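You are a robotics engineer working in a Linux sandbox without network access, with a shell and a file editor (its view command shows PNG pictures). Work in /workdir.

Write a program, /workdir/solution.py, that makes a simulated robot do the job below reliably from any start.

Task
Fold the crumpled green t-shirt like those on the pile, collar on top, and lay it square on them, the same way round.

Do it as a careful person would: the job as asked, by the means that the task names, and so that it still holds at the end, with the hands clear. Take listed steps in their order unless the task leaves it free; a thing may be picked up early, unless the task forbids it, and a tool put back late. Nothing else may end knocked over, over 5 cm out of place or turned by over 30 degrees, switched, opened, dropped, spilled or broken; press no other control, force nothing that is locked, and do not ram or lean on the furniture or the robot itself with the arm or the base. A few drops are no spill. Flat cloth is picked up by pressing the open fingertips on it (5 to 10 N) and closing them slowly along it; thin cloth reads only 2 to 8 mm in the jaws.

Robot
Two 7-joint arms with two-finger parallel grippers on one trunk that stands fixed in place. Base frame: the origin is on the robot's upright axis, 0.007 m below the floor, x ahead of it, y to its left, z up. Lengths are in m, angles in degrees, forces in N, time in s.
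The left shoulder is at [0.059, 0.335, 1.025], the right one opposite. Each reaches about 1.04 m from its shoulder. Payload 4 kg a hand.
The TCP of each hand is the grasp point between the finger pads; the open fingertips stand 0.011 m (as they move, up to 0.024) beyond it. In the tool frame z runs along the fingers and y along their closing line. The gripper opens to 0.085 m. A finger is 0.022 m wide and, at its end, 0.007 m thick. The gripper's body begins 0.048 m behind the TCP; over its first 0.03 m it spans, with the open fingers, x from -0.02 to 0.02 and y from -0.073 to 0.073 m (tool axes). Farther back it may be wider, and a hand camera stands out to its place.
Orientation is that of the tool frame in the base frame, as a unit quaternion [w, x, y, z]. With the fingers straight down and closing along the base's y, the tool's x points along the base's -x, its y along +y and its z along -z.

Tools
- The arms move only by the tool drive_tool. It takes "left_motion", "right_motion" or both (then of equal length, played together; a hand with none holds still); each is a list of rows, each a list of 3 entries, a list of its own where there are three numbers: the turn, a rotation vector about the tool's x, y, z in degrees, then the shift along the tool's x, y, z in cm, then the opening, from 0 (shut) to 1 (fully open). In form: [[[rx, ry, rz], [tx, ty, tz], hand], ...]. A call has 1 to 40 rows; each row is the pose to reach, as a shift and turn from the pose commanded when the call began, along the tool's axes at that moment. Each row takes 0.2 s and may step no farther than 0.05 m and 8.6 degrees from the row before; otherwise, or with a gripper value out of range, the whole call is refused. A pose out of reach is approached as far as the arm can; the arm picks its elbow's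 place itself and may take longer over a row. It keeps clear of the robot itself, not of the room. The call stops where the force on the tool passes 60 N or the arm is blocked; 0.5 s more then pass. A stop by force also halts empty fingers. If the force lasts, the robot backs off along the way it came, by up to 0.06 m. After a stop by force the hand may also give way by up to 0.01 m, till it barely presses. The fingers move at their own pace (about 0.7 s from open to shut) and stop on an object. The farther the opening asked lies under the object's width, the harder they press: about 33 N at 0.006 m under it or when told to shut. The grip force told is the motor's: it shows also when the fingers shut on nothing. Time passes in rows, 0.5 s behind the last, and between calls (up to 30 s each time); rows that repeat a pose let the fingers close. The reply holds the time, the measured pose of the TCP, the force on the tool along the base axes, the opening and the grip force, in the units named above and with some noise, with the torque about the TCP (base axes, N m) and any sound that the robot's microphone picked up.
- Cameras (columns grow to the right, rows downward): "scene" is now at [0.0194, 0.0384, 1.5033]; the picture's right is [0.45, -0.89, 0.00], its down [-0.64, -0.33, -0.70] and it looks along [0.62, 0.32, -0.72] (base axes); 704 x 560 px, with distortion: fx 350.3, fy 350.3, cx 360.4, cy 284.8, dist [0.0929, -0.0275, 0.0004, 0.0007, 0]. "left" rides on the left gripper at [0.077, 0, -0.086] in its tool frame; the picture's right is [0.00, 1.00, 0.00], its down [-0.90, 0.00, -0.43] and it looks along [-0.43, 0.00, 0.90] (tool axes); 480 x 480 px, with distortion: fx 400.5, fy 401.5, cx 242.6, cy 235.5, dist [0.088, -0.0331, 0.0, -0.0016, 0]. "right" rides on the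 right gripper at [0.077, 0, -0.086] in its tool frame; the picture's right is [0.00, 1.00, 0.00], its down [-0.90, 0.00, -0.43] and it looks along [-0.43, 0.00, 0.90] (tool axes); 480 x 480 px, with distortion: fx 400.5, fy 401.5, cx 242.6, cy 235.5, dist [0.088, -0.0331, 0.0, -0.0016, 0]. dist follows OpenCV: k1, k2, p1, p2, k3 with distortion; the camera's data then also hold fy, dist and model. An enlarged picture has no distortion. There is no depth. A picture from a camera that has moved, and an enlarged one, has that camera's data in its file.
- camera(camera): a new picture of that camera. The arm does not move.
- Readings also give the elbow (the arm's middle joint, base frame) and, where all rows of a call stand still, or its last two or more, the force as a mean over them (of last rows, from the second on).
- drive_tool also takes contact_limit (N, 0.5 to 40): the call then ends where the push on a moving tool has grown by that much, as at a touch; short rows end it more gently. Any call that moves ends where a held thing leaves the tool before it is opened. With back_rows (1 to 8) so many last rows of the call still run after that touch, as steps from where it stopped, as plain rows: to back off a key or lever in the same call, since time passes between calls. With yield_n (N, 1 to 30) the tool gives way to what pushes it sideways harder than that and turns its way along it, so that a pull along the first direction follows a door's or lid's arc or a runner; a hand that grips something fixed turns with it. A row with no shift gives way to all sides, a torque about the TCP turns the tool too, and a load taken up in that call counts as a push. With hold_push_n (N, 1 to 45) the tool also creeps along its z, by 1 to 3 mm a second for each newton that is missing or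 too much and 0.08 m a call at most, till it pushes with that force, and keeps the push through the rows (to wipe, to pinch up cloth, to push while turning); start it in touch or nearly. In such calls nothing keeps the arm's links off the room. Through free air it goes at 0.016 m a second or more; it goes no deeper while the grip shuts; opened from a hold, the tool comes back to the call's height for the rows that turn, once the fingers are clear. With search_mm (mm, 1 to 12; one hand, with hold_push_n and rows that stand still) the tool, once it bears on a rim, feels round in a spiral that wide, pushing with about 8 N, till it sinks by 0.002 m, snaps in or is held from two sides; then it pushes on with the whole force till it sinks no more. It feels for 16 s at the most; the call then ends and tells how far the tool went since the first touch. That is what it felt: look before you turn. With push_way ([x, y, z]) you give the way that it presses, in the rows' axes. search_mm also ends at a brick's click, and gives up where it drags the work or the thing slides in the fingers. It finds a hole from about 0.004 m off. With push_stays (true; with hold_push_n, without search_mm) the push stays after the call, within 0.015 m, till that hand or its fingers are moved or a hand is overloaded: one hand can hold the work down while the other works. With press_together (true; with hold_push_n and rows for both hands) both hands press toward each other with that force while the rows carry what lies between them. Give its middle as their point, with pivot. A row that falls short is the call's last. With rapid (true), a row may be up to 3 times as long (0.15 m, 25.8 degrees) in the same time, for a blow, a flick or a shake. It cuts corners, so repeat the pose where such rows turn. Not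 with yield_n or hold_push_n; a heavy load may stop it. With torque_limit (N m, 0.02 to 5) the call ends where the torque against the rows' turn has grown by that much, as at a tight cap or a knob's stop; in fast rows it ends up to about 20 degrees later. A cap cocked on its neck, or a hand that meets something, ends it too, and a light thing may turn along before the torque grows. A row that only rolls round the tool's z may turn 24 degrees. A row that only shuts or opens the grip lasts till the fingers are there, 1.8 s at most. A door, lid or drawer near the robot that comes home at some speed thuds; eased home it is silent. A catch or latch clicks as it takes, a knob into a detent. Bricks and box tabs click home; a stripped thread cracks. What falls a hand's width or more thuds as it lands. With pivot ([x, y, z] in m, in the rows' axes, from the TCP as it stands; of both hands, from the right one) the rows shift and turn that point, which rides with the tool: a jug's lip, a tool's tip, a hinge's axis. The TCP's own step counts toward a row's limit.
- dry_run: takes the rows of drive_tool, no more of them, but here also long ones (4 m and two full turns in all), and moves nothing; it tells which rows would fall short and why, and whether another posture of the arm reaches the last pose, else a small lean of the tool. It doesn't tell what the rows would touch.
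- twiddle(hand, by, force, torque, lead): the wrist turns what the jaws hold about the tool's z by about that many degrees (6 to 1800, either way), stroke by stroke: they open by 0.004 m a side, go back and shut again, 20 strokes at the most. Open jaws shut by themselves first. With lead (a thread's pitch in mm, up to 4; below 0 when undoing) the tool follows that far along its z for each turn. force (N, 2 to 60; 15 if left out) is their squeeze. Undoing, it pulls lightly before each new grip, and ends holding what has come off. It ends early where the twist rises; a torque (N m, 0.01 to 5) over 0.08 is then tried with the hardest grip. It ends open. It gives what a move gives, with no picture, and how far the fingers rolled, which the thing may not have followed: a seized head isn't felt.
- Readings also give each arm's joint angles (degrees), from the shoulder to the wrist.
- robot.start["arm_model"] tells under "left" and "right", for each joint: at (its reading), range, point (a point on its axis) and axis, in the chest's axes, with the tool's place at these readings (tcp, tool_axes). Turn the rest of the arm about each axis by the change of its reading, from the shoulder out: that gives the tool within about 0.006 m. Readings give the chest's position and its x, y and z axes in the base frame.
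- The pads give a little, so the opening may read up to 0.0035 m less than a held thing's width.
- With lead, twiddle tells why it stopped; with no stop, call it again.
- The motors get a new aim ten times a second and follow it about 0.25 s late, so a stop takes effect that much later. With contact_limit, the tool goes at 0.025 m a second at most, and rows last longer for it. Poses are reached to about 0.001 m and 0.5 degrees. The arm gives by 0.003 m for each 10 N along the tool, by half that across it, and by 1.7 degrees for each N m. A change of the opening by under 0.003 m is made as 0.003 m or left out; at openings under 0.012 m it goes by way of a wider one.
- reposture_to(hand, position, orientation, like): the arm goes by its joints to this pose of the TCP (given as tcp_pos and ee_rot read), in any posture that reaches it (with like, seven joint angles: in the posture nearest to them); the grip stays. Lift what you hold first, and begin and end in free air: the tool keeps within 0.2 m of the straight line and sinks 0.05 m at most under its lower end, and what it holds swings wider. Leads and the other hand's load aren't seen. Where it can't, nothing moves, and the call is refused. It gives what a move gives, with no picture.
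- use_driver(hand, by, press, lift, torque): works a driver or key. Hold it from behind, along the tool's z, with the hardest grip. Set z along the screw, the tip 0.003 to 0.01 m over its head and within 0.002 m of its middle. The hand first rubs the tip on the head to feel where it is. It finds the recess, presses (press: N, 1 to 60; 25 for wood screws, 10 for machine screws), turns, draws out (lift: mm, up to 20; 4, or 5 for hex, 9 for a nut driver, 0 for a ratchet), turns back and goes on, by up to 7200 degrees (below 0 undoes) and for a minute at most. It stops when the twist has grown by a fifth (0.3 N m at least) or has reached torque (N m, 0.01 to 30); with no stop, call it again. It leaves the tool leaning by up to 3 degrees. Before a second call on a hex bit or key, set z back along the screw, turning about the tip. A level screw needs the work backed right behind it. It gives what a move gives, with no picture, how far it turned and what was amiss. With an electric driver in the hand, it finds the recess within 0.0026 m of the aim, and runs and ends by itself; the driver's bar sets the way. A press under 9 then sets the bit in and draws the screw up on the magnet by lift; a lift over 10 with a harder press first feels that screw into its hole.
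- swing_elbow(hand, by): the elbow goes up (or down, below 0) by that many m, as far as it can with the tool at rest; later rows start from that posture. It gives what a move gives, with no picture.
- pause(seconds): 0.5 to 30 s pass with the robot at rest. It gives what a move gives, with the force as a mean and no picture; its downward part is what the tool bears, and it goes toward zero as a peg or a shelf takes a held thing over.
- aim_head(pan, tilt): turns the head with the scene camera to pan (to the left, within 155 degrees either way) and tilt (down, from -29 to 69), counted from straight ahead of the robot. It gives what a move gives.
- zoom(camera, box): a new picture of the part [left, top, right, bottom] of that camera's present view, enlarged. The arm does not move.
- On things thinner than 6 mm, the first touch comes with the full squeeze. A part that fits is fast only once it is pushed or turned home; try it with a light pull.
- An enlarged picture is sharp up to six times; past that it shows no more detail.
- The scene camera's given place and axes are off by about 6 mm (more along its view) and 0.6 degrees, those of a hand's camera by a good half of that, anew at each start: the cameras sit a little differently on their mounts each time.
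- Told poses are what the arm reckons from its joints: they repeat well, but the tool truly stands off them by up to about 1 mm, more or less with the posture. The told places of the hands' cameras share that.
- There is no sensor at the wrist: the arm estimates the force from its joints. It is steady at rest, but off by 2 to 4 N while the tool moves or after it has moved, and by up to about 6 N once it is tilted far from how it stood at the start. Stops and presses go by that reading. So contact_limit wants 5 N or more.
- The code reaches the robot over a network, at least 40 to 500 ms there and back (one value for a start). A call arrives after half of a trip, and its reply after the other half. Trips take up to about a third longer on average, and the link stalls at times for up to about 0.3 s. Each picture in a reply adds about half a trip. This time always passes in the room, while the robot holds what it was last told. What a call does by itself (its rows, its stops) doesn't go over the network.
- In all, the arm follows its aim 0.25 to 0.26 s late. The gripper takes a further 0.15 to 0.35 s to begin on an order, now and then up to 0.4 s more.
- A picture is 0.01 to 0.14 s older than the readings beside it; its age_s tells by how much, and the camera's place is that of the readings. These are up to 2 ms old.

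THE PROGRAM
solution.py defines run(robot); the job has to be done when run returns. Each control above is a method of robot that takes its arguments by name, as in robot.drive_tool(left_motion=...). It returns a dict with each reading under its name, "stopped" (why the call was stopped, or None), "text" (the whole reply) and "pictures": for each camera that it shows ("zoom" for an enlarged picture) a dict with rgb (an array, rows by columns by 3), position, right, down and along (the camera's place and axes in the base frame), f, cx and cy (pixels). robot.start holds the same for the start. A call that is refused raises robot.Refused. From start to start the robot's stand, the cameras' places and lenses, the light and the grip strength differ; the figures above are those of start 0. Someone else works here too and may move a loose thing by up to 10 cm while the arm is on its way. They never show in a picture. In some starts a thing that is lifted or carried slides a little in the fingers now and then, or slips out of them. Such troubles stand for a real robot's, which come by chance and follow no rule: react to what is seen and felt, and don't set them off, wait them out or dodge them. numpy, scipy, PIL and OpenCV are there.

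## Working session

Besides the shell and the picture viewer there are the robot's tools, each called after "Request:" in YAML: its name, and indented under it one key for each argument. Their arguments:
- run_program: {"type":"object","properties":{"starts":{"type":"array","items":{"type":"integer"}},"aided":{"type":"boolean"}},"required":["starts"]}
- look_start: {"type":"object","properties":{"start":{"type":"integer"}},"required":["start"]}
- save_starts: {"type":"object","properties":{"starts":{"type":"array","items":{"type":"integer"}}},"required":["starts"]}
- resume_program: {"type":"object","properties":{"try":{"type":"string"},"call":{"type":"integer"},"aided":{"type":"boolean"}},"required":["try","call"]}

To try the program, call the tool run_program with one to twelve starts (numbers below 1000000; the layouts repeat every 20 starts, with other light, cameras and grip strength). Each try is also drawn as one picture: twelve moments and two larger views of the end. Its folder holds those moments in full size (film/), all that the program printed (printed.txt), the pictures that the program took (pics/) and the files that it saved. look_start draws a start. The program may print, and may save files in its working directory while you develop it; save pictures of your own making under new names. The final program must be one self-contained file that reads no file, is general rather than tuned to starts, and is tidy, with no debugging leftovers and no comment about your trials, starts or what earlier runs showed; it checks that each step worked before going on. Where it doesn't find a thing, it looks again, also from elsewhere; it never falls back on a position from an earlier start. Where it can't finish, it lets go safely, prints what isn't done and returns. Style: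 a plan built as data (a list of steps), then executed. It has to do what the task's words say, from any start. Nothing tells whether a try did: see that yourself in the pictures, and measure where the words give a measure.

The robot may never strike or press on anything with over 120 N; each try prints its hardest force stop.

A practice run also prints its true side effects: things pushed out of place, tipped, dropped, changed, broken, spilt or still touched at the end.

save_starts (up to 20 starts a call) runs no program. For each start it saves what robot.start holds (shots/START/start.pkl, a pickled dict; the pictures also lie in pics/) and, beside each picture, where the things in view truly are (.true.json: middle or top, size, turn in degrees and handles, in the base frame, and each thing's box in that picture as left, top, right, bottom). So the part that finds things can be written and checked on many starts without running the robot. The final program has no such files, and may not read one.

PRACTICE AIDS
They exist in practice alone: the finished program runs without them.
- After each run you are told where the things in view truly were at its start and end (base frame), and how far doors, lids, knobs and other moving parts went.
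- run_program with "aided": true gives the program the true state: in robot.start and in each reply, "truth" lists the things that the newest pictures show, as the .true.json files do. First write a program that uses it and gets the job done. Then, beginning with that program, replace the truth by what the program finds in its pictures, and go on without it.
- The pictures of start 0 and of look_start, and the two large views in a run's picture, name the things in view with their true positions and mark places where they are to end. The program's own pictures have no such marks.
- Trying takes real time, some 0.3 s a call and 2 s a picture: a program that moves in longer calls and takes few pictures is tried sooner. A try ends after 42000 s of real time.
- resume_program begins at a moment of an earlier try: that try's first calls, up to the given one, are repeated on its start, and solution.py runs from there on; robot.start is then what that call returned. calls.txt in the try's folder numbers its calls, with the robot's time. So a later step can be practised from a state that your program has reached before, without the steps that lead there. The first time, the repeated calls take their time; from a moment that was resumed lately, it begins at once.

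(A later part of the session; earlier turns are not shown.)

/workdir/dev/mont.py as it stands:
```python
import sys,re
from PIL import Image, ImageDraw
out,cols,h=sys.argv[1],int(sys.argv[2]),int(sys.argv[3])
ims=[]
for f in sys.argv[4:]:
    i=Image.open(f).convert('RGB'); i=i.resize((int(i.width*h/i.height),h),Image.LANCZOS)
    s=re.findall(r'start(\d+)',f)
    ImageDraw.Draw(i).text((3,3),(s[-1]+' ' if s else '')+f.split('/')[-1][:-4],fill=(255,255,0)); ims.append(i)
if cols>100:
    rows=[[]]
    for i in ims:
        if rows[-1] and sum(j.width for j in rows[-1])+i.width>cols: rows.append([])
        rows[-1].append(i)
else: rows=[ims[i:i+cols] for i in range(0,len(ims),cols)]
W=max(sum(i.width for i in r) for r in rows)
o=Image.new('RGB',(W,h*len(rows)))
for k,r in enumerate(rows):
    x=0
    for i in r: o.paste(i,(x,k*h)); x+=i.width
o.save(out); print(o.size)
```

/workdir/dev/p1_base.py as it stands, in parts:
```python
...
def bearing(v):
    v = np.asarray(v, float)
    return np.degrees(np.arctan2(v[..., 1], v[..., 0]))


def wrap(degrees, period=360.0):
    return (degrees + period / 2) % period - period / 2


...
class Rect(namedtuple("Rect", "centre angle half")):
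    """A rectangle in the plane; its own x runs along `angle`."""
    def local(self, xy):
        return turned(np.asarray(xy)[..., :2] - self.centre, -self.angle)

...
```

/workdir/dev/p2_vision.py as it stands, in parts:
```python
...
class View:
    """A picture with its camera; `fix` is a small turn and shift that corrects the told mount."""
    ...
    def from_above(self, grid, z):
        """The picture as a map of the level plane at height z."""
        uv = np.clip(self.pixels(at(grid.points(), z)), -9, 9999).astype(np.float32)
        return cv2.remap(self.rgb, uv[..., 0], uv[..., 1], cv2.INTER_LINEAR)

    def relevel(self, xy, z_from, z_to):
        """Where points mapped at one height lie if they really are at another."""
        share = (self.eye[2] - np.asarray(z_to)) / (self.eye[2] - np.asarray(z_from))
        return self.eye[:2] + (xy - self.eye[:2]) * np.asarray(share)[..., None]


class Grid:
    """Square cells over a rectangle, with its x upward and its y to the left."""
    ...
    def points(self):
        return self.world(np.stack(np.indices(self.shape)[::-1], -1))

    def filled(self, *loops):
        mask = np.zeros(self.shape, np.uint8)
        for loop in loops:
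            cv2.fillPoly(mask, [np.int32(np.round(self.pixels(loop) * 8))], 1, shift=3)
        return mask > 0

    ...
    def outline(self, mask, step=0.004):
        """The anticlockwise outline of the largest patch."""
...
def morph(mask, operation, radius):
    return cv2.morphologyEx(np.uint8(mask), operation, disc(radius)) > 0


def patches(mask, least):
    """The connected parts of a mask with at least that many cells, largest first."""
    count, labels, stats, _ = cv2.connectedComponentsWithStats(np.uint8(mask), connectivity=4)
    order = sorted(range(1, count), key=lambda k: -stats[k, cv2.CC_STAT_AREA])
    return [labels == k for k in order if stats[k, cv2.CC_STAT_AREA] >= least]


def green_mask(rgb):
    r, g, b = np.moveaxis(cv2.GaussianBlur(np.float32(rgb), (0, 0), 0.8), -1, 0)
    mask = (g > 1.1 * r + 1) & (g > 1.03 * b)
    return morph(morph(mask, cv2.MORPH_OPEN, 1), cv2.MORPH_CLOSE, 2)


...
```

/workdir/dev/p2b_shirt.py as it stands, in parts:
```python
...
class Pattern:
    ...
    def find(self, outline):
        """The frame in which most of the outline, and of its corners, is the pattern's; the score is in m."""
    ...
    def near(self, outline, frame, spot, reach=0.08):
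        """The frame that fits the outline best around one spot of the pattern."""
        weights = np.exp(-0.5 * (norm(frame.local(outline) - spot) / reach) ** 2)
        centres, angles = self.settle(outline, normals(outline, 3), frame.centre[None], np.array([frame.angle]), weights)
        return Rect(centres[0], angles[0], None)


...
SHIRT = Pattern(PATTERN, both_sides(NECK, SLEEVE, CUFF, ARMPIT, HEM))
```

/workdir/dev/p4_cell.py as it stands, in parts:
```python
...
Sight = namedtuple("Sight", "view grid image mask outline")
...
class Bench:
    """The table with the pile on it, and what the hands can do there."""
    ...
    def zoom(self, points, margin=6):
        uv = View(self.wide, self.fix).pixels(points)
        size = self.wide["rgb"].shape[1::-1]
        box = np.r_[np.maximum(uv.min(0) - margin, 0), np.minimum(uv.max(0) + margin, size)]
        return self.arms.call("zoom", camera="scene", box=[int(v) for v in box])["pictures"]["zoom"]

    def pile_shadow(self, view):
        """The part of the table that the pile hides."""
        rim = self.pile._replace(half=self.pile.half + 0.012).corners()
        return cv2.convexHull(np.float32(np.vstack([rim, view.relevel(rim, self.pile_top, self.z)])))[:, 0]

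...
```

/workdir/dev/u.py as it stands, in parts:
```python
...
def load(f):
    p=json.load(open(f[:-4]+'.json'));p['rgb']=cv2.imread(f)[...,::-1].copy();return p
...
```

View /tmp/m.jpg

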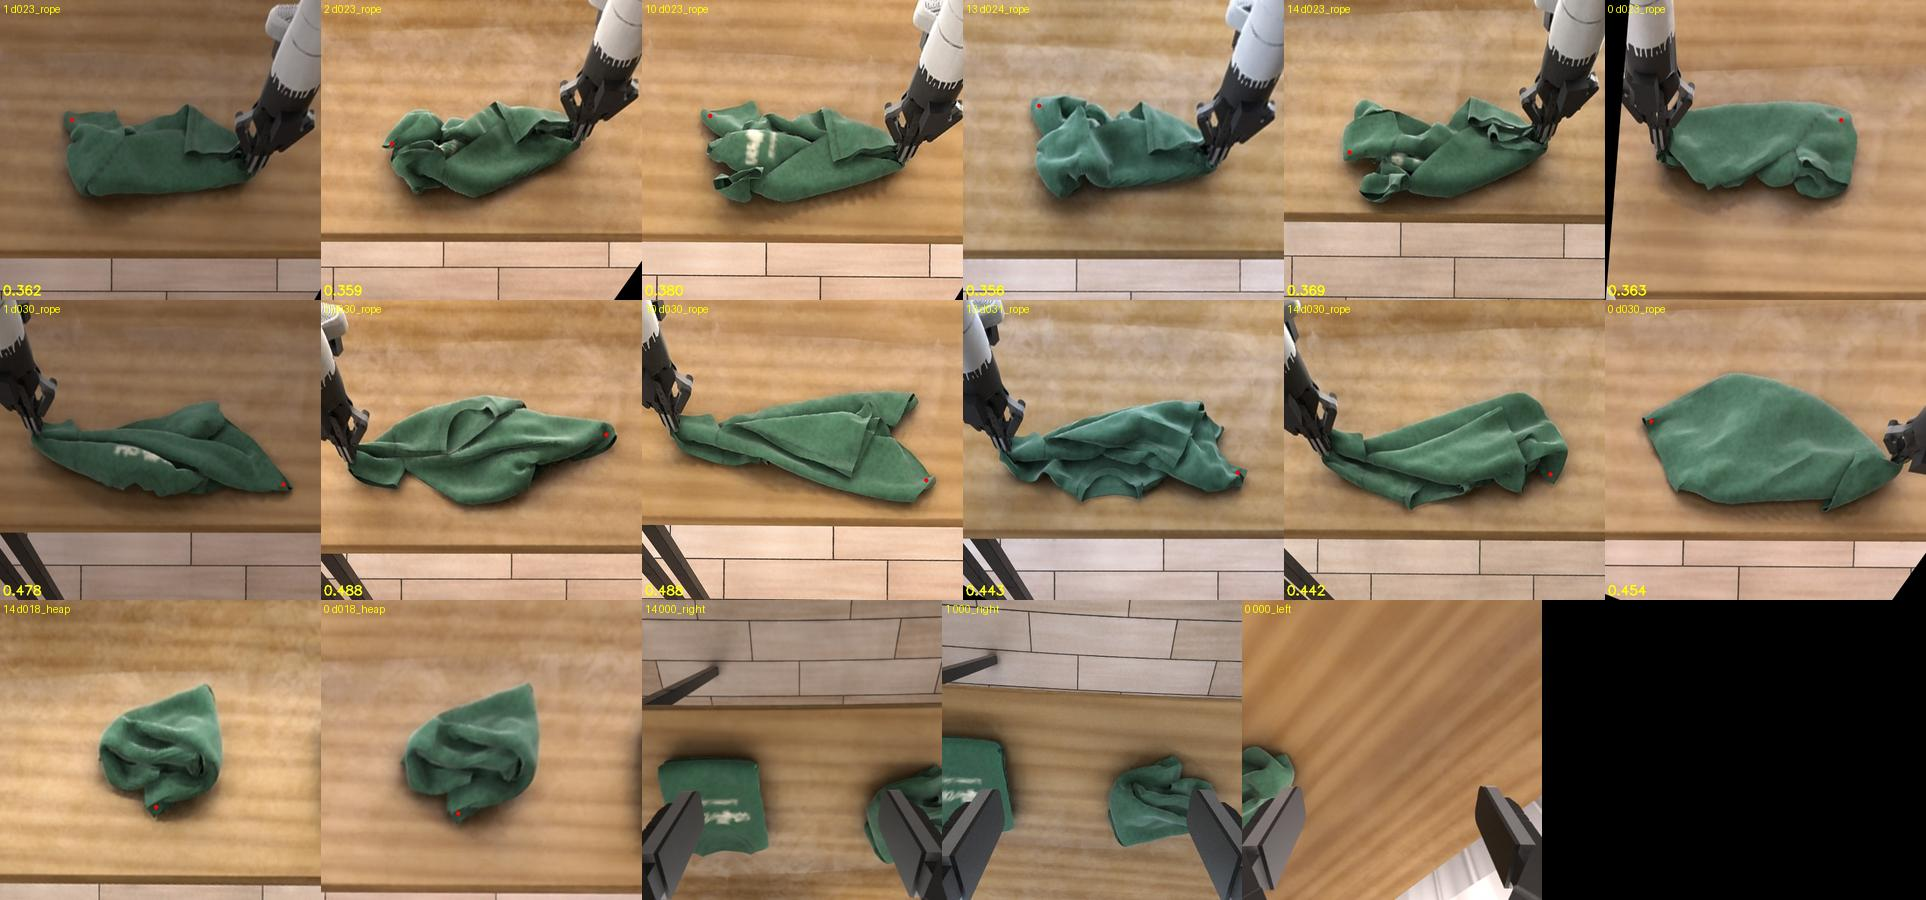

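```bash
cd /workdir/dev
cat e6.py | cut -c1-260; python3 - <<'E'
import pickle
s=pickle.load(open('/workdir/shots/1/start.pkl','rb'))
m=s['arm_model']['left']
print(m.keys() if hasattr(m,'keys') else m)
for h in ('left','right'): print([j['range'] for j in s['arm_model'][h]['joints']])
E
cd ../runs; for s in 1 10 0 14 5; do echo "== $s"; grep -A1 "   own" 012_start$s/log.txt | head -2; awk '/^waist/{f=1} f' 012_start$s/log.txt | grep -A2 hold_push | grep -v "^--" | cut -c1-100 | head -12;  grep -B1 "^half" 012_start$s/log.txt | head -1; done
```

```text
def piles(b, name):
    r = b.arms.call("camera", camera="scene")
    t = sorted([x for x in r["truth"] if x["name"].startswith("folded")], key=lambda x: -x["centre"][2])
    s = name + " " + " | ".join("%s yaw %.0f tilt %s" % (np.round(1000 * np.r_[b.pile.local(np.array(x["centre"])), x["centre"][2] - b.z]), wrap(x["yaw"] + 90 - b.pile.angle), x["tilt"]) for x in t)
    LOG("PILE", s); print(s)
    SAVE(name, View(b.zoom(at(b.pile._replace(half=b.pile.half + .1).corners(), b.pile_top))).rgb)

def job(robot):
    k = [1, 2, 5, 14, 19, 15, 0, 3, 7, 16].index(START)
    b = Bench(robot); b.survey(); arms = b.arms
    piles(b, "start")
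    h = min(HANDS, key=lambda h: norm(b.pile.centre - ARM_AXIS[h]))
    force = [2, 5, 12][k % 3]
    spot = b.pile.world([-0.0, 0.06] if k < 6 else [-0.06, 0.05])
    pose = b.pinch_poses(h, spot, None, 0.05, b.pile_top)[0][1]
    pose = shifted(pose, (corner_drop(pose) + 0.004) * UP + tip_shortening(pose.gap) * finger_axis(pose.lean))
    b.go({h: shifted(pose, 0.02 * UP)}); arms.locate(h); arms.move({h: pose}, speed=0.03)
    down = tool_turn(pose).inv().apply(-UP).tolist()
    arms.move({h: pose, "rows": 5}, {h: shifted(pose, at(turned([0, 0.04], b.pile.angle), 0))}, speed=0.03, hold_push_n=force, push_way=down)
    print("force", force, arms.force(h))
    arms.locate(h); b.park(); piles(b, "dragged")
    if k < 6:
        spot = b.pile.world([0, -0.125])
        pose = within_reach(h, Pose(at(spot, b.z + 0.002), b.pile.angle - 90, np.zeros(2), 0.085))
        b.go({h: shifted(pose, 0.02 * UP)}); arms.locate(h); arms.move({h: pose}, speed=0.03)
        arms.move({h: shifted(pose, at(turned([0, 0.1], b.pile.angle), 0))}, speed=[0.05, 0.1, 0.2][k % 3])
        arms.move({h: shifted(arms.pose[h], at(turned([0, -0.02], b.pile.angle), 0))})
        b.park(); piles(b, "pushed")

def run(robot):
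    try:
        job(robot)
    except Exception as e:
        LOG(_tb.format_exc()); print(repr(e)[:100])
dict_keys(['at', 'range', 'point', 'axis', 'slides', 'tcp', 'tool_axes'])
== 1
   own [[-0.014 -0.065 -0.139 -0.078 -0.018]
 [ 0.02   0.03   0.052 -0.038 -0.007]] top 0.05133288833767291
#60 t=178 drive_tool rows 3 real 84 sim 6.1 {'hold_push_n': 6.5} 
      l [ 0.595 -0.053  0.744] hd -23 ln 18 w 0.0032 F [0.8, -0.7, 7.8] g 4.7 j [49, 53, 20, 83, -24
      r [ 0.853 -0.164  0.745] hd -24 ln 21 w 0.0043 F [-1.9, 2.3, 6.0] g 5.9 j [25, 78, 40, 27, -27
#69 t=207 drive_tool rows 3 real 97 sim 6.1 {'hold_push_n': 6.5} 
      l [0.722 0.165 0.744] hd 36 ln 9 w 0.0079 F [1.9, -0.2, 6.2] g 9.4 j [19, 77, 44, 26, -48, 91,
      r [0.589 0.067 0.743] hd 36 ln 9 w 0.0047 F [-0.9, -0.3, 6.5] g 19.7 j [42, 57, 9, 69, -11, 46
#78 t=236 drive_tool rows 3 real 39 sim 2.1 {'hold_push_n': 6.5} 
      l [0.569 0.062 0.746] hd 92 ln 0 w 0.0036 F [1.5, 0.3, 5.9] g 19.9 j [55, 63, 56, 79, -54, 67,
      r [ 0.576 -0.103  0.746] hd -88 ln 9 w 0.0047 F [-1.6, -1.9, 7.2] g 19.6 j [42, 56, 44, 86, -5
      truth [[0.711, 0.232, 0.74], [0.873, -0.031, 0.743], [0.808, -0.104, 0.748], [0.623, 0.211, 0.74]] [0.803, 0.109, 0.744] 0.52 0.784 
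== 10
   own [[-0.215 -0.274 -0.146 -0.102 -0.021]
 [ 0.033  0.063  0.054 -0.052 -0.002]] top 0.06168102841614209
#60 t=185 drive_tool rows 3 real 71 sim 6.3 {'hold_push_n': 6.5} 
      l [ 0.581 -0.068  0.753] hd -21 ln 19 w 0.0035 F [1.9, 0.4, 7.3] g 7.3 j [52, 52, 21, 84, -21,
      r [ 0.843 -0.166  0.753] hd -21 ln 18 w 0.0038 F [1.1, -0.4, 7.1] g 7.7 j [24, 76, 37, 29, -28
#69 t=214 drive_tool rows 3 real 92 sim 6.4 {'hold_push_n': 6.5} 
      l [0.716 0.135 0.752] hd 41 ln 9 w 0.0038 F [-0.1, -0.6, 6.6] g 11.7 j [20, 75, 38, 29, -43, 8
      r [0.589 0.026 0.752] hd 41 ln 9 w 0.0028 F [0.9, 0.3, 6.8] g 32.6 j [39, 54, 11, 75, -15, 44,
#79 t=252 drive_tool rows 3 real 95 sim 6.3 {'hold_push_n': 6.5} 
      l [0.584 0.1   0.75 ] hd -90 ln 1 w 0.0066 F [2.5, -1.2, 6.6] g 12.1 j [27, 51, 7, 79, -7, 49,
      r [ 0.583 -0.121  0.754] hd -90 ln 0 w 0.0024 F [2.5, -0.6, 5.6] g 9.6 j [45, 57, 44, 82, -43,
      truth [[0.682, 0.204, 0.749], [0.884, -0.043, 0.749], [0.822, -0.123, 0.749], [0.579, 0.158, 0.748]] [0.801, 0.09, 0.752] 0.52 0.785 
== 0
   own [[-0.226 -0.286 -0.131 -0.122 -0.032]
 [ 0.043 -0.015 -0.065  0.044  0.003]] top 0.05603720325227235
#57 t=170 drive_tool rows 3 real 84 sim 6.1 {'hold_push_n': 6.5} 
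      l [0.578 0.542 0.751] hd -67 ln 0 w 0.0043 F [1.6, 1.3, 6.1] g 9.5 j [-36, 54, -26, 80, 27, 52
      r [0.691 0.278 0.754] hd 77 ln 36 w 0.0000 F [1.8, -0.1, 8.1] g 24.6 j [28, 84, -48, 24, 25, 5
#60 t=176 drive_tool rows 3 real 40 sim 2.5 {'hold_push_n': 6.5} 
      r [0.688 0.289 0.754] hd 77 ln 36 w 0.0022 F [1.4, 0.8, 7.0] g 32.9 j [30, 85, -47, 20, 24, 52
      err mm {'l': array([0., 0., 0.]), 'r': array([ 2.,  7., -1.])}
#69 t=207 drive_tool rows 3 real 80 sim 6.1 {'hold_push_n': 6.5} 
      l [0.603 0.374 0.753] hd 72 ln 9 w 0.0040 F [2.0, -1.9, 6.8] g 33.0 j [-14, 52, -8, 79, -2, 53
      r [0.542 0.187 0.749] hd 71 ln 0 w 0.0040 F [1.9, 0.0, 6.1] g 8.2 j [42, 74, -25, 30, 25, 78, 
#79 t=236 drive_tool rows 3 real 31 sim 2.1 {'hold_push_n': 6.5} 
      l [0.519 0.434 0.755] hd 98 ln 0 w 0.0029 F [0.3, -2.0, 6.3] g 33.0 j [-23, 43, -16, 101, 17, 
      r [0.547 0.231 0.75 ] hd 98 ln 9 w 0.0036 F [1.8, 0.6, 6.4] g 32.7 j [42, 74, -19, 30, 12, 71,
      truth [[0.707, 0.135, 0.751], [0.467, 0.282, 0.75], [0.419, 0.316, 0.75], [0.798, 0.203, 0.748]] [0.618, 0.145, 0.749] 0.55 0.772 
== 14
   own [[-0.059 -0.089 -0.141 -0.105 -0.02 ]
 [-0.001 -0.03  -0.002 -0.051 -0.01 ]] top 0.05061731968061345
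#51 t=147 drive_tool rows 3 real 84 sim 6.0 {'hold_push_n': 6.5} 
      l [0.658 0.156 0.752] hd -92 ln 0 w 0.0048 F [-0.4, 1.3, 5.8] g 6.4 j [13, 58, -8, 64, 8, 58, 
      r [ 0.647 -0.127  0.752] hd 88 ln 1 w 0.0048 F [0.1, -0.1, 7.3] g 8.0 j [16, 58, -7, 65, 8, 58
#60 t=172 drive_tool rows 3 real 49 sim 3.7 {'hold_push_n': 6.5} 
      l [ 0.79  -0.009  0.757] hd 19 ln 24 w 0.0032 F [-0.3, 0.4, 6.5] g 33.4 j [37, 74, 20, 30, -1,
      r [ 0.661 -0.123  0.757] hd 42 ln 27 w 0.0045 F [-1.5, 0.7, 7.2] g 33.7 j [3, 49, -15, 96, -12
#69 t=206 drive_tool rows 3 real 105 sim 6.1 {'hold_push_n': 6.5} 
      l [0.675 0.086 0.756] hd 90 ln 9 w 0.0038 F [0.7, 1.5, 6.5] g 33.4 j [24, 61, 17, 58, -27, 63,
      r [ 0.673 -0.09   0.754] hd -90 ln 0 w 0.0077 F [-2.3, -0.2, 7.4] g 14.3 j [30, 63, 23, 54, -2
      truth [[0.706, -0.178, 0.751], [0.522, 0.067, 0.76], [0.531, 0.121, 0.75], [0.788, -0.147, 0.75]] [0.568, -0.078, 0.751] 0.53 0.782 
== 5
   own [[-0.009 -0.028 -0.159 -0.177 -0.08 ]
 [ 0.002  0.031 -0.017  0.013 -0.035]] top 0.06407195105637398
#65 t=194 drive_tool rows 3 real 61 sim 6.3 {'hold_push_n': 6.5} 
      l [0.694 0.104 0.735] hd -101 ln 0 w 0.0025 F [-1.7, -0.8, 6.3] g 12.3 j [20, 66, 2, 47, -2, 6
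      r [ 0.643 -0.172  0.735] hd 80 ln 1 w 0.0028 F [-0.4, -2.1, 6.6] g 4.6 j [9, 57, -12, 70, 12, 
#75 t=224 drive_tool rows 3 real 82 sim 6.3 {'hold_push_n': 6.5} 
      l [0.63  0.163 0.74 ] hd -35 ln 27 w 0.0031 F [-3.0, -2.0, 6.6] g 5.9 j [1, 48, -14, 105, -27,
      r [0.783 0.061 0.74 ] hd -11 ln 24 w 0.0020 F [-0.3, -1.8, 7.2] g 11.7 j [37, 78, 10, 24, 9, 6
#84 t=256 drive_tool rows 3 real 49 sim 3.5 {'hold_push_n': 6.5} 
      l [0.696 0.097 0.738] hd 93 ln 9 w 0.0045 F [-1.7, -0.6, 5.6] g 38.1 j [28, 66, 34, 54, -43, 6
      r [ 0.707 -0.075  0.738] hd -87 ln 0 w 0.0025 F [-1.8, -2.5, 7.2] g 38.4 j [25, 70, 12, 38, -1
      truth [[0.473, -0.033, 0.713], [0.649, 0.202, 0.735], [0.771, 0.172, 0.734], [0.554, -0.113, 0.734]] [0.566, 0.086, 0.745] 0.54 0.765 Traceback (most recent call last):
  File "<stdin>", line 5, in <module>
KeyError: 'joints'
```

```bash
cd /workdir/dev; cat fake.py ft.sh L.py; ls ../runs | tr '\n' ' '; grep -hE "^(drag|push|pile|moved)" ../runs/009_start{1,0,7,15}/log.txt | cut -c1-170 | head -30
```

```text
"""A kinematic stand-in for catching plain code errors offline: the cloth is painted where it was meant to go."""
import numpy as np, pickle, glob, cv2, json, os, sys, time
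from scipy.spatial.transform import Rotation as R
class Fake:
    class Refused(Exception): pass
    def __init__(s, n):
        s.start = pickle.load(open(f'/workdir/shots/{n}/start.pkl', 'rb')); s.st = {k: v for k, v in s.start.items() if k != 'pictures'}; s.st['text'] = ''
        s.truth = json.load(open(f'/workdir/shots/{n}/pics/000_scene.true.json'))['things']; s.z = s.truth[0]['neck'][2] - .003
        s.paint = None
    def rep(s, **k): return {**s.st, **k}
    def reposture_to(s, hand, position, orientation, like=None):
        s.st[hand + '_tcp_pos'] = position; s.st[hand + '_ee_rot'] = orientation; return s.rep()
    def camera(s, camera): return s.rep(pictures={'scene': s.start['pictures']['scene']})
    def pause(s, seconds): return s.rep()
    def zoom(s, camera, box): return s.rep(pictures={'zoom': s.paint or s.start['pictures']['scene']})
    def drive_tool(s, rapid=False, contact_limit=None, hold_push_n=None, push_way=None, **k):
        json.dumps(k); stop = None
        for h in ('left', 'right'):
            if h + '_motion' not in k: continue
            w, x, y, z = s.st[h + '_ee_rot']; R0 = R.from_quat([x, y, z, w]); p0 = np.array(s.st[h + '_tcp_pos']); pr, Rr = p0, R0
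            assert 1 <= len(k[h + '_motion']) <= 40
            for r, t, g in k[h + '_motion']:
                p = p0 + R0.apply(t) / 100; Q = R0 * R.from_rotvec(r, degrees=True); f = 3 if rapid else 1
                if np.linalg.norm(p - pr) > .05 * f or np.degrees((Rr.inv() * Q).magnitude()) > 8.6 * f or not 0 <= g <= 1: raise s.Refused('row')
                pr, Rr = p, Q
                if contact_limit and p[2] < s.z + .08: stop = 'touch'; break
            x, y, z, w = Q.as_quat(); s.st[h + '_ee_rot'] = [w, x, y, z]; s.st[h + '_tcp_pos'] = p.tolist(); s.st[h + '_width'] = max(g * .085, .008); n = len(k[h + '_motion'])
        s.st['clock'] += .2 * n + .7
        return s.rep(stopped=stop)
def play(n):
    os.makedirs(f'/tmp/fake{os.environ.get("FLIP", 0)}_start{n}', exist_ok=True); os.chdir(f'/tmp/fake{os.environ.get("FLIP", 0)}_start{n}'); os.system('rm -f *')
    g = {}; exec(compile(open('/workdir/solution.py').read(), '/workdir/solution.py', 'exec'), g)
    f = Fake(int(n)); B = g['Bench']; g['DUMP'] = lambda *a: None
    def survey(b):
        for h in g['HANDS']: b.arms.straighten(h)
        b.z = f.z; b.pile_top = f.z + .041
        b.wide = f.start['pictures']['scene']; f.b = b
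        heap = np.array(f.truth[0]['centre'][:2]); k = np.array(f.truth[0]['corners']); a = float(g['bearing'](k[0] - k[2])) - 65.8
        T = f.T = g['Rect'](heap, a, None); pc = T.world([-.018, -.373])
        b.table = g['Rect'](T.world([0.0975, 0.024]), a, np.array([.3125, .631])); b.pile = g['Rect'](pc, a + 1.5, np.array([.111, .092]))
        paint(heap + .1 * g['toward'](np.arange(0., 360, 72)))
    def paint(poly, frame=None):
        pic = dict(f.start['pictures']['scene']); im = np.zeros_like(pic['rgb']) + np.uint8([180, 130, 80]); v = g['View'](pic)
        fill = lambda p, c, z: cv2.fillPoly(im, [np.int32(8 * v.pixels(g['at'](p, z)))], c, cv2.LINE_AA, shift=3)
        fill(f.b.pile.corners(), (50, 100, 70), f.z + .03); fill(poly, (50, 100, 70), f.z + .004)
        if frame is not None: fill(frame.world(g['CHEST']._replace(half=np.array([.015, .05])).corners()), (240, 240, 240), f.z)
        pic['rgb'] = im; f.paint = pic
    f.painter = paint
    look, plan = B.look, B.plan_carry
    def look2(b, *a, **k):
        held = [h for h in g['HANDS'] if b.arms.pose[h].gap == 0]
        if len(held) == 1:
            t = b.arms.pose[held[0]].tip[:2]; d = g['bearing'](np.mean(a[0], 0) - t)
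            paint(t + g['turned'](np.array([[0, 0], [.36, -.07], [.46, 0], [.36, .07]]), d))
        return look(b, *a, **k)
    def plan2(b, grips, rise, lays):
        t = time.time(); r = plan(b, grips, rise, lays); fr = r[2]; g['LOG']('plan time %.2f' % (time.time() - t), 'L', *[f.T.local(r[1][i]['left'].tip) for i in (0, 7, -1)], 'R', *[f.T.local(r[1][i]['right'].tip) for i in (0, 7, -1)])
        if len(lays[0].cover) == 5 and lays[0].cover.dtype != np.float32:
            ends = [r[1][-1][h].tip[:2] for h in g['HANDS']][::1 if (int(n) + int(os.environ.get('FLIP', 0))) % 2 else -1]; tr = g['unit'](r[1][-3]['left'].tip[:2] - r[1][-1]['left'].tip[:2])
            for flip in (1, g['MIRROR']):
                P = np.vstack([g['PATTERN'][-5:], g['PATTERN'][:8]]) * flip
                Q = g['turned'](P - (P[0] + P[-1]) / 2, g['bearing'](ends[0] - ends[1]) - g['bearing'](P[0] - P[-1]))
                if Q.mean(0) @ tr > 0: paint(Q + np.mean(ends, 0) - .02 * tr)
        else: paint(fr.world(g['PATTERN'] if r[3].cover.dtype == np.float32 else r[3].cover), fr)
        return r
    B.survey, B.look, B.plan_carry = survey, look2, plan2
    g['run'](f); print(n, 'clock %.0f' % f.st['clock'])
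if __name__ == '__main__':
    for n in sys.argv[1:]: play(n)
for F in 0 1; do FLIP=$F python fake.py "$@" > /tmp/ft$F.txt & done; wait
for F in 0 1; do cat /tmp/ft$F.txt | tr '\n' ' '; echo; for n in "$@"; do echo -n "$n: "; grep '^plan\|^hold\|^no plan\|^SETB' /tmp/fake${F}_start$n/log.txt | awk '$1=="hold"{printf "<%s ",$2;next}$1=="no"{printf "NO-%s ",$4;next}$1=="SETBACK"{printf "SB ";next}$2=="time"{printf "| ",$3;next}{printf "%s c%s sk%d g%s ",$2,$4,$6,$NF}' | cut -c1-200; echo; done | grep .; done
import pickle,glob,sys,re,os
_src=''.join(open('/workdir/dev/'+f).read() for f in sorted(os.listdir('/workdir/dev')) if re.match(r'p\d.*\.py$',f))
exec(compile(_src,'parts','exec'))
np.set_printoptions(precision=3,suppress=True,linewidth=200)
def save(f,im): cv2.imwrite(f,np.ascontiguousarray(im[...,::-1]) if im.ndim==3 else im)
def tile(ims,cols):
    h=max(i.shape[0] for i in ims); w=max(i.shape[1] for i in ims)
    o=np.zeros((h*((len(ims)+cols-1)//cols),w*cols,3),np.uint8)
    for k,i in enumerate(ims): o[k//cols*h:k//cols*h+i.shape[0],k%cols*w:k%cols*w+i.shape[1]]=i
    return o
002_start14 003_start14 005_start0 005_start14 005_start19 005_start5 006_start0 006_start1 006_start10 006_start12 006_start13 006_start14 006_start15 006_start16 006_start2 006_start3 006_start5 006_start7 007_start0 007_start1 007_start10 007_start12 007_start13 007_start14 007_start15 007_start19 007_start2 007_start3 007_start5 007_start7 008_start0 008_start1 008_start10 008_start11 008_start12 008_start13 008_start14 008_start19 008_start2 008_start3 008_start5 008_start7 009_start0 009_start1 009_start14 009_start2 009_start3 009_start5 009_start7 010_start1 011_start2 012_start0 012_start1 012_start10 012_start12 012_start13 012_start14 012_start15 012_start19 012_start2 012_start3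 012_start5 012_start7 grep: ../runs/009_start15/log.txt: No such file or directory
```

```bash
cd /workdir/runs; for s in 1 2 5 14 0 3 7; do echo "== $s"; cut -c1-110 009_start$s/printed.txt; done; grep -A3 hold_push 009_start{5,7}/log.txt | cut -c1-220; python3 - <<'E'
import pickle
s=pickle.load(open('/workdir/shots/1/start.pkl','rb'))
for h in ('left','right'): print(s['arm_model'][h]['range'])
E
python3 ../dev/mont.py /tmp/m.jpg 2000 330 $(for s in 1 10 14 5 13 2; do ls 012_start$s/d*air.jpg | head -1; ls 012_start$s/d*open.jpg | head -1; done)
```

```text
== 1
start 
force 2 [-3.3 -1.8  0.5]
dragged 
pushed 
== 2
start 
force 5 [-0.8 -2.7  4. ]
dragged 
pushed 
== 5
start 
force 12 [-0.8 -6.9 12.3]
Setback('a move was stopped: stopped in row 2 (right hand): the held thing left the tool; the comman
== 14
start 
force 2 [ 0.6 -0.5  1.3]
dragged 
pushed 
== 0
start 
force 2 [ 2.1 -0.6  2.5]
dragged 
== 3
start 
force 5 [ 3.4 -2.6  4.9]
dragged 
== 7
start 
force 12 [ 3.2 -5.7 10.4]
Setback('a move was stopped: stopped in row 3 (right hand): the held thing left the tool; the comman
009_start5/log.txt:#22 t=56 drive_tool rows 12 real 5 sim 3.3 {'hold_push_n': 12, 'push_way': [0.0, -1.2246467991473532e-16, 1.0]} 
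009_start5/log.txt-      r [ 0.7   -0.561  0.765] hd -23 ln 1 w 0.0515 F [-0.8, -6.9, 12.3] g 4.5 j [-22, 65, -6, 45, 6, 70, -6]
009_start5/log.txt-      err mm {'l': array([ 1.,  0., -2.]), 'r': array([ 2., -6., -6.])}
009_start5/log.txt-#23 t=58 drive_tool rows 8 real 2 sim 1.5 {'rapid': True} stopped in row 2 (right hand): the held thing left the tool; the comma
--
009_start7/log.txt:#22 t=57 drive_tool rows 12 real 4 sim 3.2 {'hold_push_n': 12, 'push_way': [-0.6293203910498375, -1.1102230246251565e-16, 0.7771459614569709]} 
009_start7/log.txt-      r [ 0.949 -0.132  0.772] hd 10 ln 40 w 0.0524 F [3.2, -5.7, 10.4] g 3.6 j [11, 74, -8, 37, 17, 29, -12]
009_start7/log.txt-      err mm {'l': array([ 0., -1.,  0.]), 'r': array([ 8., -4., -9.])}
009_start7/log.txt-#23 t=59 drive_tool rows 13 real 2 sim 1.6 {'rapid': True} stopped in row 3 (right hand): the held thing left the tool; the comma
[[-175.0, 175.0], [-126.0, 126.0], [-175.0, 175.0], [2.0, 145.0], [-175.0, 175.0], [-117.0, 117.0], [-175.0, 175.0]]
[[-175.0, 175.0], [-126.0, 126.0], [-175.0, 175.0], [2.0, 145.0], [-175.0, 175.0], [-117.0, 117.0], [-175.0, 175.0]]
(1942, 990)
```

View /tmp/m.jpg

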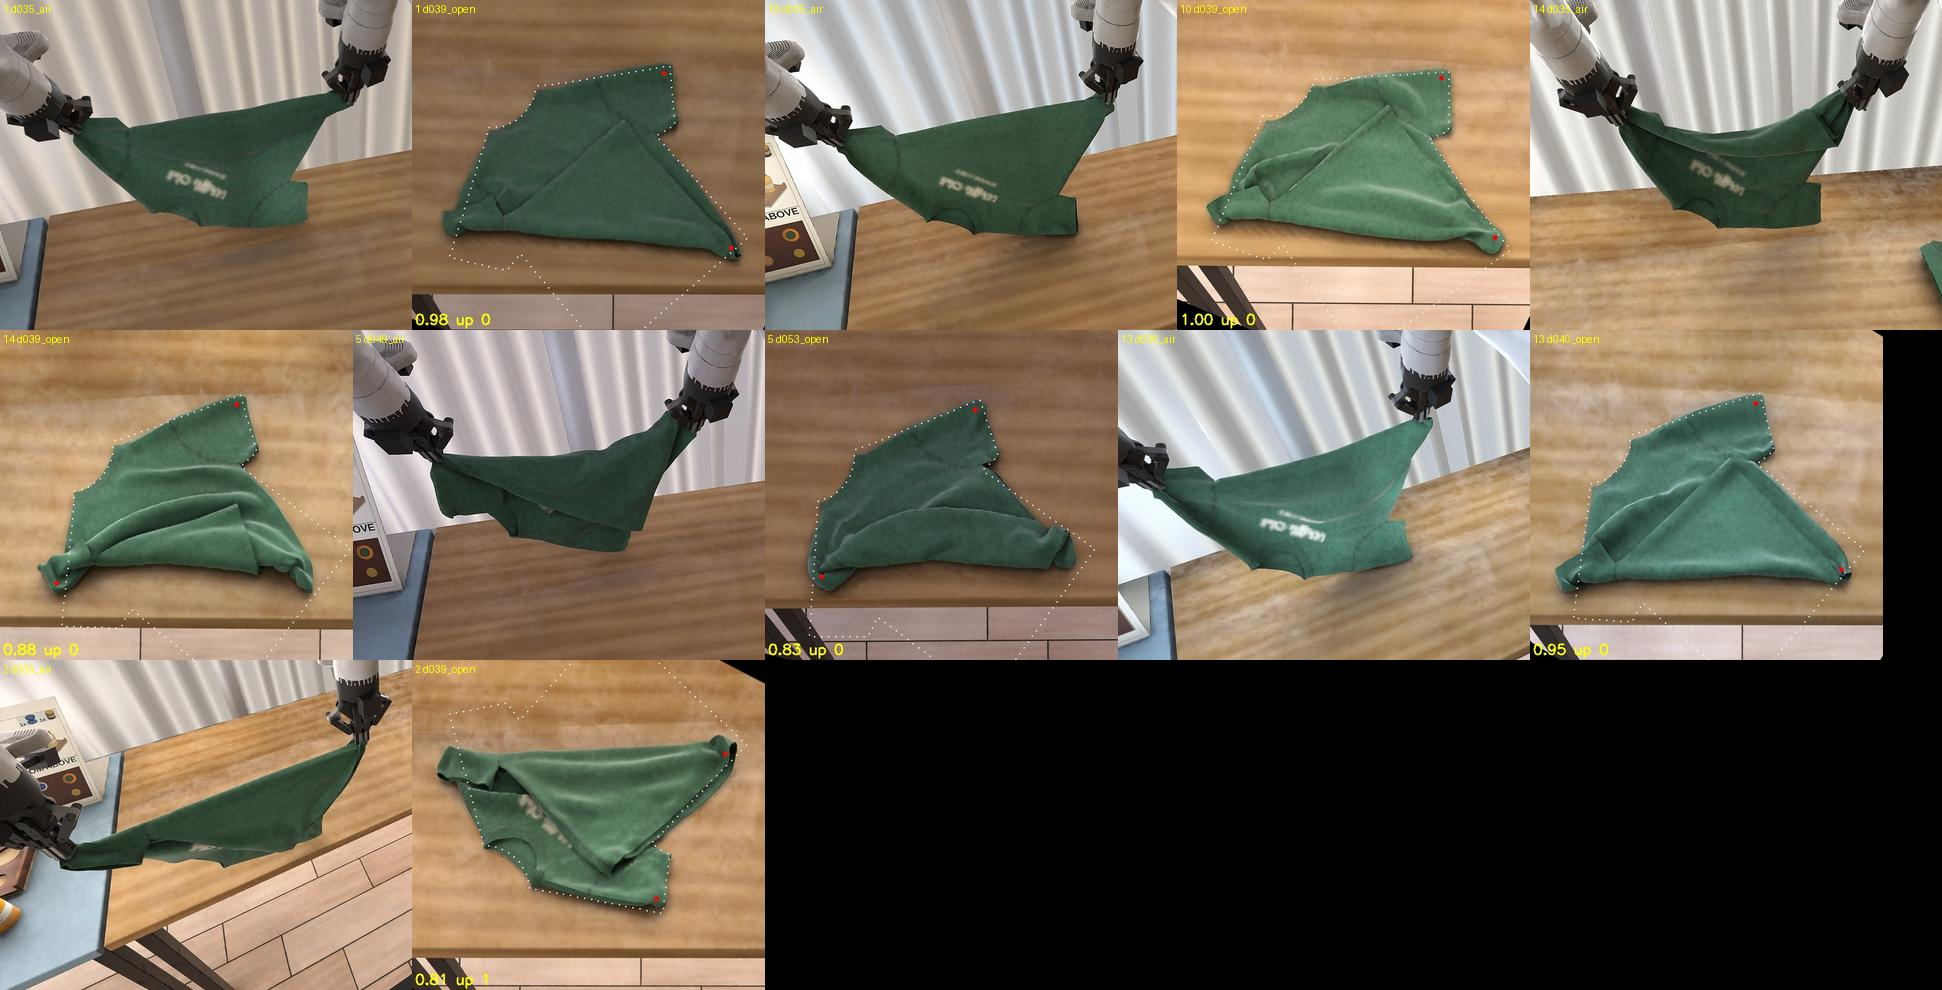

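```bash
cd /workdir/dev; cat > D.py <<'E'
from L import *
def sights(pat):
    for f in sorted(glob.glob('/workdir/runs/'+pat+'/k*_look.pkl'), key=lambda f:(f.split('/')[-2],f)):
        d=os.path.dirname(f); B=pickle.load(open(glob.glob(d+'/k*_bench.pkl')[0],'rb'))
        pic,fix,area,z,tr=pickle.load(open(f,'rb'))[:5]
        b=Bench.__new__(Bench); b.z=z; b.pile=Rect(*B['pile']); b.pile_top=B['pile_top']; b.table=Rect(*B['table']); b.fix=fix
        view,grid=View(pic,fix),Grid(Rect(*area),0.0015); image=view.from_above(grid,z+0.004)
        m=patches(green_mask(image)&~grid.filled(b.pile_shadow(view)),0.01/grid.cell**2)[0]
        yield d.split('/')[-1]+':'+f.split('/')[-1][1:4], b, Sight(view,grid,image,m,grid.outline(m)), tr.get('shirt')
E
cat > t8.py <<'E'
from D import *
def print_mask(image, mask, cell):
    inner = morph(morph(ndimage.binary_fill_holes(mask), cv2.MORPH_CLOSE, 0.012 / cell), cv2.MORPH_ERODE, 0.004 / cell)
    colour = np.float32(image); cloth = np.median(colour[mask], 0)
    return inner & (colour[..., 0] > 1.9 * cloth[0]) & (colour[..., 2] > 1.55 * cloth[2]) & (colour[..., 0] > 0.85 * colour[..., 1])
ims=[]
for n,b,s,t in sights('012_*'):
    p=print_mask(s.image,s.mask,s.grid.cell); a=p.sum()*s.grid.cell**2*1e4
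    if a>0.3:
        pts=s.view.relevel(s.grid.points()[p],b.z+.004,b.z+.007); m=SHIRT.find(s.outline); f=SHIRT.near(s.outline,m.frame,np.array([-.03,0]),.07)
        w,v=np.linalg.eigh(np.cov(pts.T)); ax=v[:,0]; ax=ax*np.sign(ax@(np.array(t['neck'][:2])-pts.mean(0)))
        print(n,'area %.1f'%a,'neck rel',Rect(pts.mean(0),bearing(ax),None).local(np.array(t['neck'])),'sd',np.sqrt(w),'in pattern',f.local(pts.mean(0)),'%.0f'%wrap(bearing(ax)-f.angle),'%.2f'%m.score)
import json
for d in sorted(glob.glob('/workdir/runs/012_*')):
    B=pickle.load(open(glob.glob(d+'/k*_bench.pkl')[0],'rb')); f=sorted(glob.glob(d+'/pics/*zoom.png'))[3]
    j=json.load(open(f[:-3]+'json')); j['rgb']=cv2.imread(f)[...,::-1]; pile=Rect(*B['pile'])
    try: view=View(j,B['fix'])
    except Exception: print(j.keys()); break
    g=Grid(pile._replace(half=pile.half-.01),.0015); im=view.from_above(g,B['pile_top']); p=print_mask(im,green_mask(im),g.cell); pts=pile.local(g.points()[p]); w,v=np.linalg.eigh(np.cov(pts.T))
    print(d[-8:],'area %.1f'%(p.sum()*g.cell**2*1e4),pts.mean(0)-[pile.half[0],0],np.sqrt(w),'%.1f'%wrap(bearing(v[:,0]),180),2*pile.half,'%.3f'%(B['pile_top']-B['z']))
E
python3 t8.py
```

```text
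012_start0:023 area 0.4 neck rel [0.021 0.026] sd [0.001 0.005] in pattern [-0.075  0.024] -3 0.45
012_start0:054 area 20.7 neck rel [0.091 0.002] sd [0.015 0.044] in pattern [-0.117 -0.002] -4 1.07
012_start0:066 area 28.1 neck rel [ 0.09  -0.018] sd [0.014 0.034] in pattern [-0.123  0.006] 3 0.69
012_start0:076 area 28.7 neck rel [ 0.094 -0.006] sd [0.015 0.03 ] in pattern [-0.331  0.036] 88 0.45
012_start0:086 area 32.6 neck rel [ 0.094 -0.011] sd [0.016 0.034] in pattern [-0.315  0.038] 93 0.42
012_start1:030 area 12.9 neck rel [0.04  0.009] sd [0.005 0.028] in pattern [-0.121  0.057] 175 0.42
012_start1:048 area 26.8 neck rel [ 0.099 -0.007] sd [0.014 0.031] in pattern [-0.113  0.001] 1 0.99
012_start1:057 area 27.1 neck rel [ 0.103 -0.01 ] sd [0.015 0.031] in pattern [-0.116  0.003] 1 1.20
012_start1:066 area 26.8 neck rel [ 0.109 -0.007] sd [0.015 0.031] in pattern [-0.124  0.01 ] -1 0.48
012_start1:075 area 30.1 neck rel [0.103 0.006] sd [0.015 0.033] in pattern [-0.116 -0.088] 47 0.43
012_start1:084 area 28.9 neck rel [ 0.1   -0.005] sd [0.014 0.04 ] in pattern [-0.339  0.055] 94 0.34
012_start10:023 area 23.0 neck rel [ 0.03  -0.039] sd [0.023 0.03 ] in pattern [-0.117 -0.026] -22 0.46
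012_start10:048 area 24.8 neck rel [ 0.105 -0.008] sd [0.014 0.031] in pattern [-0.118  0.007] -0 1.02
012_start10:057 area 24.0 neck rel [ 0.107 -0.01 ] sd [0.015 0.029] in pattern [-0.118  0.013] -1 1.10
012_start10:066 area 26.2 neck rel [ 0.115 -0.003] sd [0.015 0.03 ] in pattern [-0.127  0.01 ] -1 0.37
012_start10:076 area 27.1 neck rel [0.102 0.032] sd [0.018 0.035] in pattern [-0.332  0.05 ] 74 0.35
012_start10:086 area 27.2 neck rel [0.109 0.01 ] sd [0.016 0.029] in pattern [-0.116 -0.108] -122 0.38
012_start13:024 area 1.1 neck rel [ 0.096 -0.107] sd [0.007 0.059] in pattern [-0.311  0.011] 162 0.40
012_start13:049 area 25.2 neck rel [0.098 0.005] sd [0.015 0.031] in pattern [-0.113 -0.01 ] 4 1.27
012_start14:023 area 4.7 neck rel [0.072 0.099] sd [0.021 0.095] in pattern [-0.103  0.037] -158 0.47
012_start14:030 area 0.9 neck rel [ 0.118 -0.158] sd [0.007 0.068] in pattern [-0.123  0.16 ] -4 0.34
012_start14:039 area 0.7 neck rel [0.109 0.143] sd [0.036 0.138] in pattern [-0.189 -0.045] -39 0.88
012_start14:048 area 0.6 neck rel [0.024 0.092] sd [0.046 0.161] in pattern [-0.184 -0.108] 39 0.98
012_start14:057 area 25.4 neck rel [ 0.101 -0.003] sd [0.014 0.031] in pattern [-0.118  0.001] 1 0.65
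012_start14:066 area 20.7 neck rel [ 0.087 -0.057] sd [0.017 0.023] in pattern [-0.309  0.071] 26 0.40
012_start14:075 area 18.3 neck rel [ 0.102 -0.01 ] sd [0.015 0.025] in pattern [-0.121  0.089] -56 0.39
012_start15:048 area 20.5 neck rel [0.067 0.007] sd [0.014 0.03 ] in pattern [-0.093  0.012] -19 0.80
012_start15:057 area 14.5 neck rel [0.047 0.006] sd [0.014 0.034] in pattern [-0.132 -0.001] 179 0.85
012_start15:066 area 9.6 neck rel [ 0.034 -0.006] sd [0.013 0.033] in pattern [-0.133 -0.009] -174 0.82
012_start19:018 area 0.8 neck rel [ 0.013 -0.083] sd [0.013 0.033] in pattern [-0.127 -0.129] 133 0.36
012_start19:023 area 4.8 neck rel [ 0.016 -0.109] sd [0.019 0.087] in pattern [-0.118  0.037] 2 0.37
012_start19:037 area 9.0 neck rel [0.114 0.116] sd [0.008 0.089] in pattern [-0.197  0.168] -113 0.36
012_start19:047 area 1.8 neck rel [0.12 0.04] sd [0.001 0.019] in pattern [-0.09   0.053] 117 0.40
012_start19:052 area 3.1 neck rel [0.025 0.084] sd [0.018 0.161] in pattern [-0.078  0.055] -154 0.41
012_start19:061 area 2.2 neck rel [0.041 0.24 ] sd [0.051 0.079] in pattern [-0.085  0.045] 145 0.49
012_start19:070 area 4.4 neck rel [0.035 0.152] sd [0.02  0.088] in pattern [-0.172  0.082] -108 0.36
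012_start19:079 area 0.9 neck rel [0.035 0.096] sd [0.048 0.068] in pattern [-0.114 -0.003] -63 0.41
012_start19:084 area 2.2 neck rel [0.075 0.109] sd [0.009 0.078] in pattern [-0.255  0.004] 120 0.29
012_start19:091 area 2.5 neck rel [0.116 0.213] sd [0.017 0.046] in pattern [-0.299 -0.031] -77 0.30
012_start19:098 area 3.8 neck rel [0.071 0.189] sd [0.007 0.041] in pattern [-0.228  0.043] -98 0.36
012_start19:105 area 4.0 neck rel [0.086 0.088] sd [0.028 0.07 ] in pattern [-0.218  0.122] -96 0.29
012_start19:112 area 3.1 neck rel [0.097 0.062] sd [0.017 0.038] in pattern [-0.058  0.008] -118 0.33
012_start19:121 area 7.0 neck rel [0.041 0.068] sd [0.033 0.078] in pattern [-0.123  0.017] -133 0.36
012_start2:018 area 2.2 neck rel [ 0.04  -0.096] sd [0.015 0.034] in pattern [-0.14  -0.139] 110 0.40
012_start2:023 area 7.9 neck rel [0.004 0.182] sd [0.014 0.101] in pattern [-0.14   0.084] -163 0.60
012_start2:030 area 6.8 neck rel [ 0.058 -0.084] sd [0.03  0.082] in pattern [-0.25   0.122] -56 0.39
012_start2:039 area 3.3 neck rel [ 0.027 -0.194] sd [0.019 0.104] in pattern [-0.208  0.039] 70 0.81
012_start2:048 area 22.1 neck rel [0.084 0.016] sd [0.022 0.035] in pattern [-0.105  0.006] -16 0.73
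012_start2:057 area 26.0 neck rel [ 0.02 -0.1 ] sd [0.03  0.045] in pattern [-0.12   0.003] 77 1.03
012_start2:067 area 10.6 neck rel [ 0.085 -0.001] sd [0.03  0.057] in pattern [-0.114 -0.008] 11 1.18
012_start2:076 area 25.5 neck rel [ 0.101 -0.016] sd [0.015 0.034] in pattern [-0.118  0.007] 6 1.10
012_start3:090 area 1.8 neck rel [0.052 0.133] sd [0.005 0.013] in pattern [-0.084  0.061] -146 0.70
012_start5:023 area 0.5 neck rel [ 0.079 -0.014] sd [0.003 0.067] in pattern [-0.12   0.151] -155 0.45
012_start5:072 area 30.1 neck rel [ 0.115 -0.006] sd [0.017 0.031] in pattern [-0.19   0.002] -69 0.39
012_start5:081 area 35.5 neck rel [0.113 0.027] sd [0.016 0.036] in pattern [-0.095 -0.034] -120 0.36
012_start5:090 area 31.7 neck rel [ 0.11  -0.012] sd [0.021 0.033] in pattern [-0.103 -0.015] -103 0.43
012_start7:055 area 23.4 neck rel [ 0.078 -0.037] sd [0.014 0.029] in pattern [-0.107  0.02 ] 13 0.97
012_start7:064 area 26.1 neck rel [ 0.084 -0.027] sd [0.016 0.03 ] in pattern [-0.109  0.018] 8 0.96
2_start0 area 24.5 [-0.129  0.016] [0.014 0.034] 6.1 [0.244 0.206] 0.039
2_start1 area 23.3 [-0.117  0.015] [0.014 0.031] 2.8 [0.222 0.185] 0.041
_start10 area 21.3 [-0.116  0.014] [0.014 0.03 ] 3.2 [0.223 0.186] 0.038
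_start12 area 20.1 [-0.116  0.016] [0.013 0.03 ] 2.7 [0.221 0.185] 0.040
_start13 area 19.1 [-0.116  0.016] [0.013 0.031] 2.4 [0.221 0.184] 0.041
_start14 area 21.8 [-0.119  0.013] [0.014 0.031] 2.6 [0.226 0.184] 0.040
_start15 area 19.7 [-0.118  0.012] [0.013 0.031] 2.1 [0.228 0.183] 0.038
_start19 area 22.3 [-0.116  0.011] [0.014 0.031] 1.8 [0.22  0.179] 0.041
2_start2 area 20.3 [-0.116  0.016] [0.013 0.031] 3.3 [0.22  0.183] 0.041
2_start3 area 20.6 [-0.117  0.016] [0.013 0.03 ] 3.5 [0.223 0.186] 0.040
2_start5 area 22.4 [-0.118  0.013] [0.014 0.031] 3.3 [0.224 0.185] 0.039
2_start7 area 21.9 [-0.12   0.016] [0.014 0.031] 3.9 [0.23  0.195] 0.038
```

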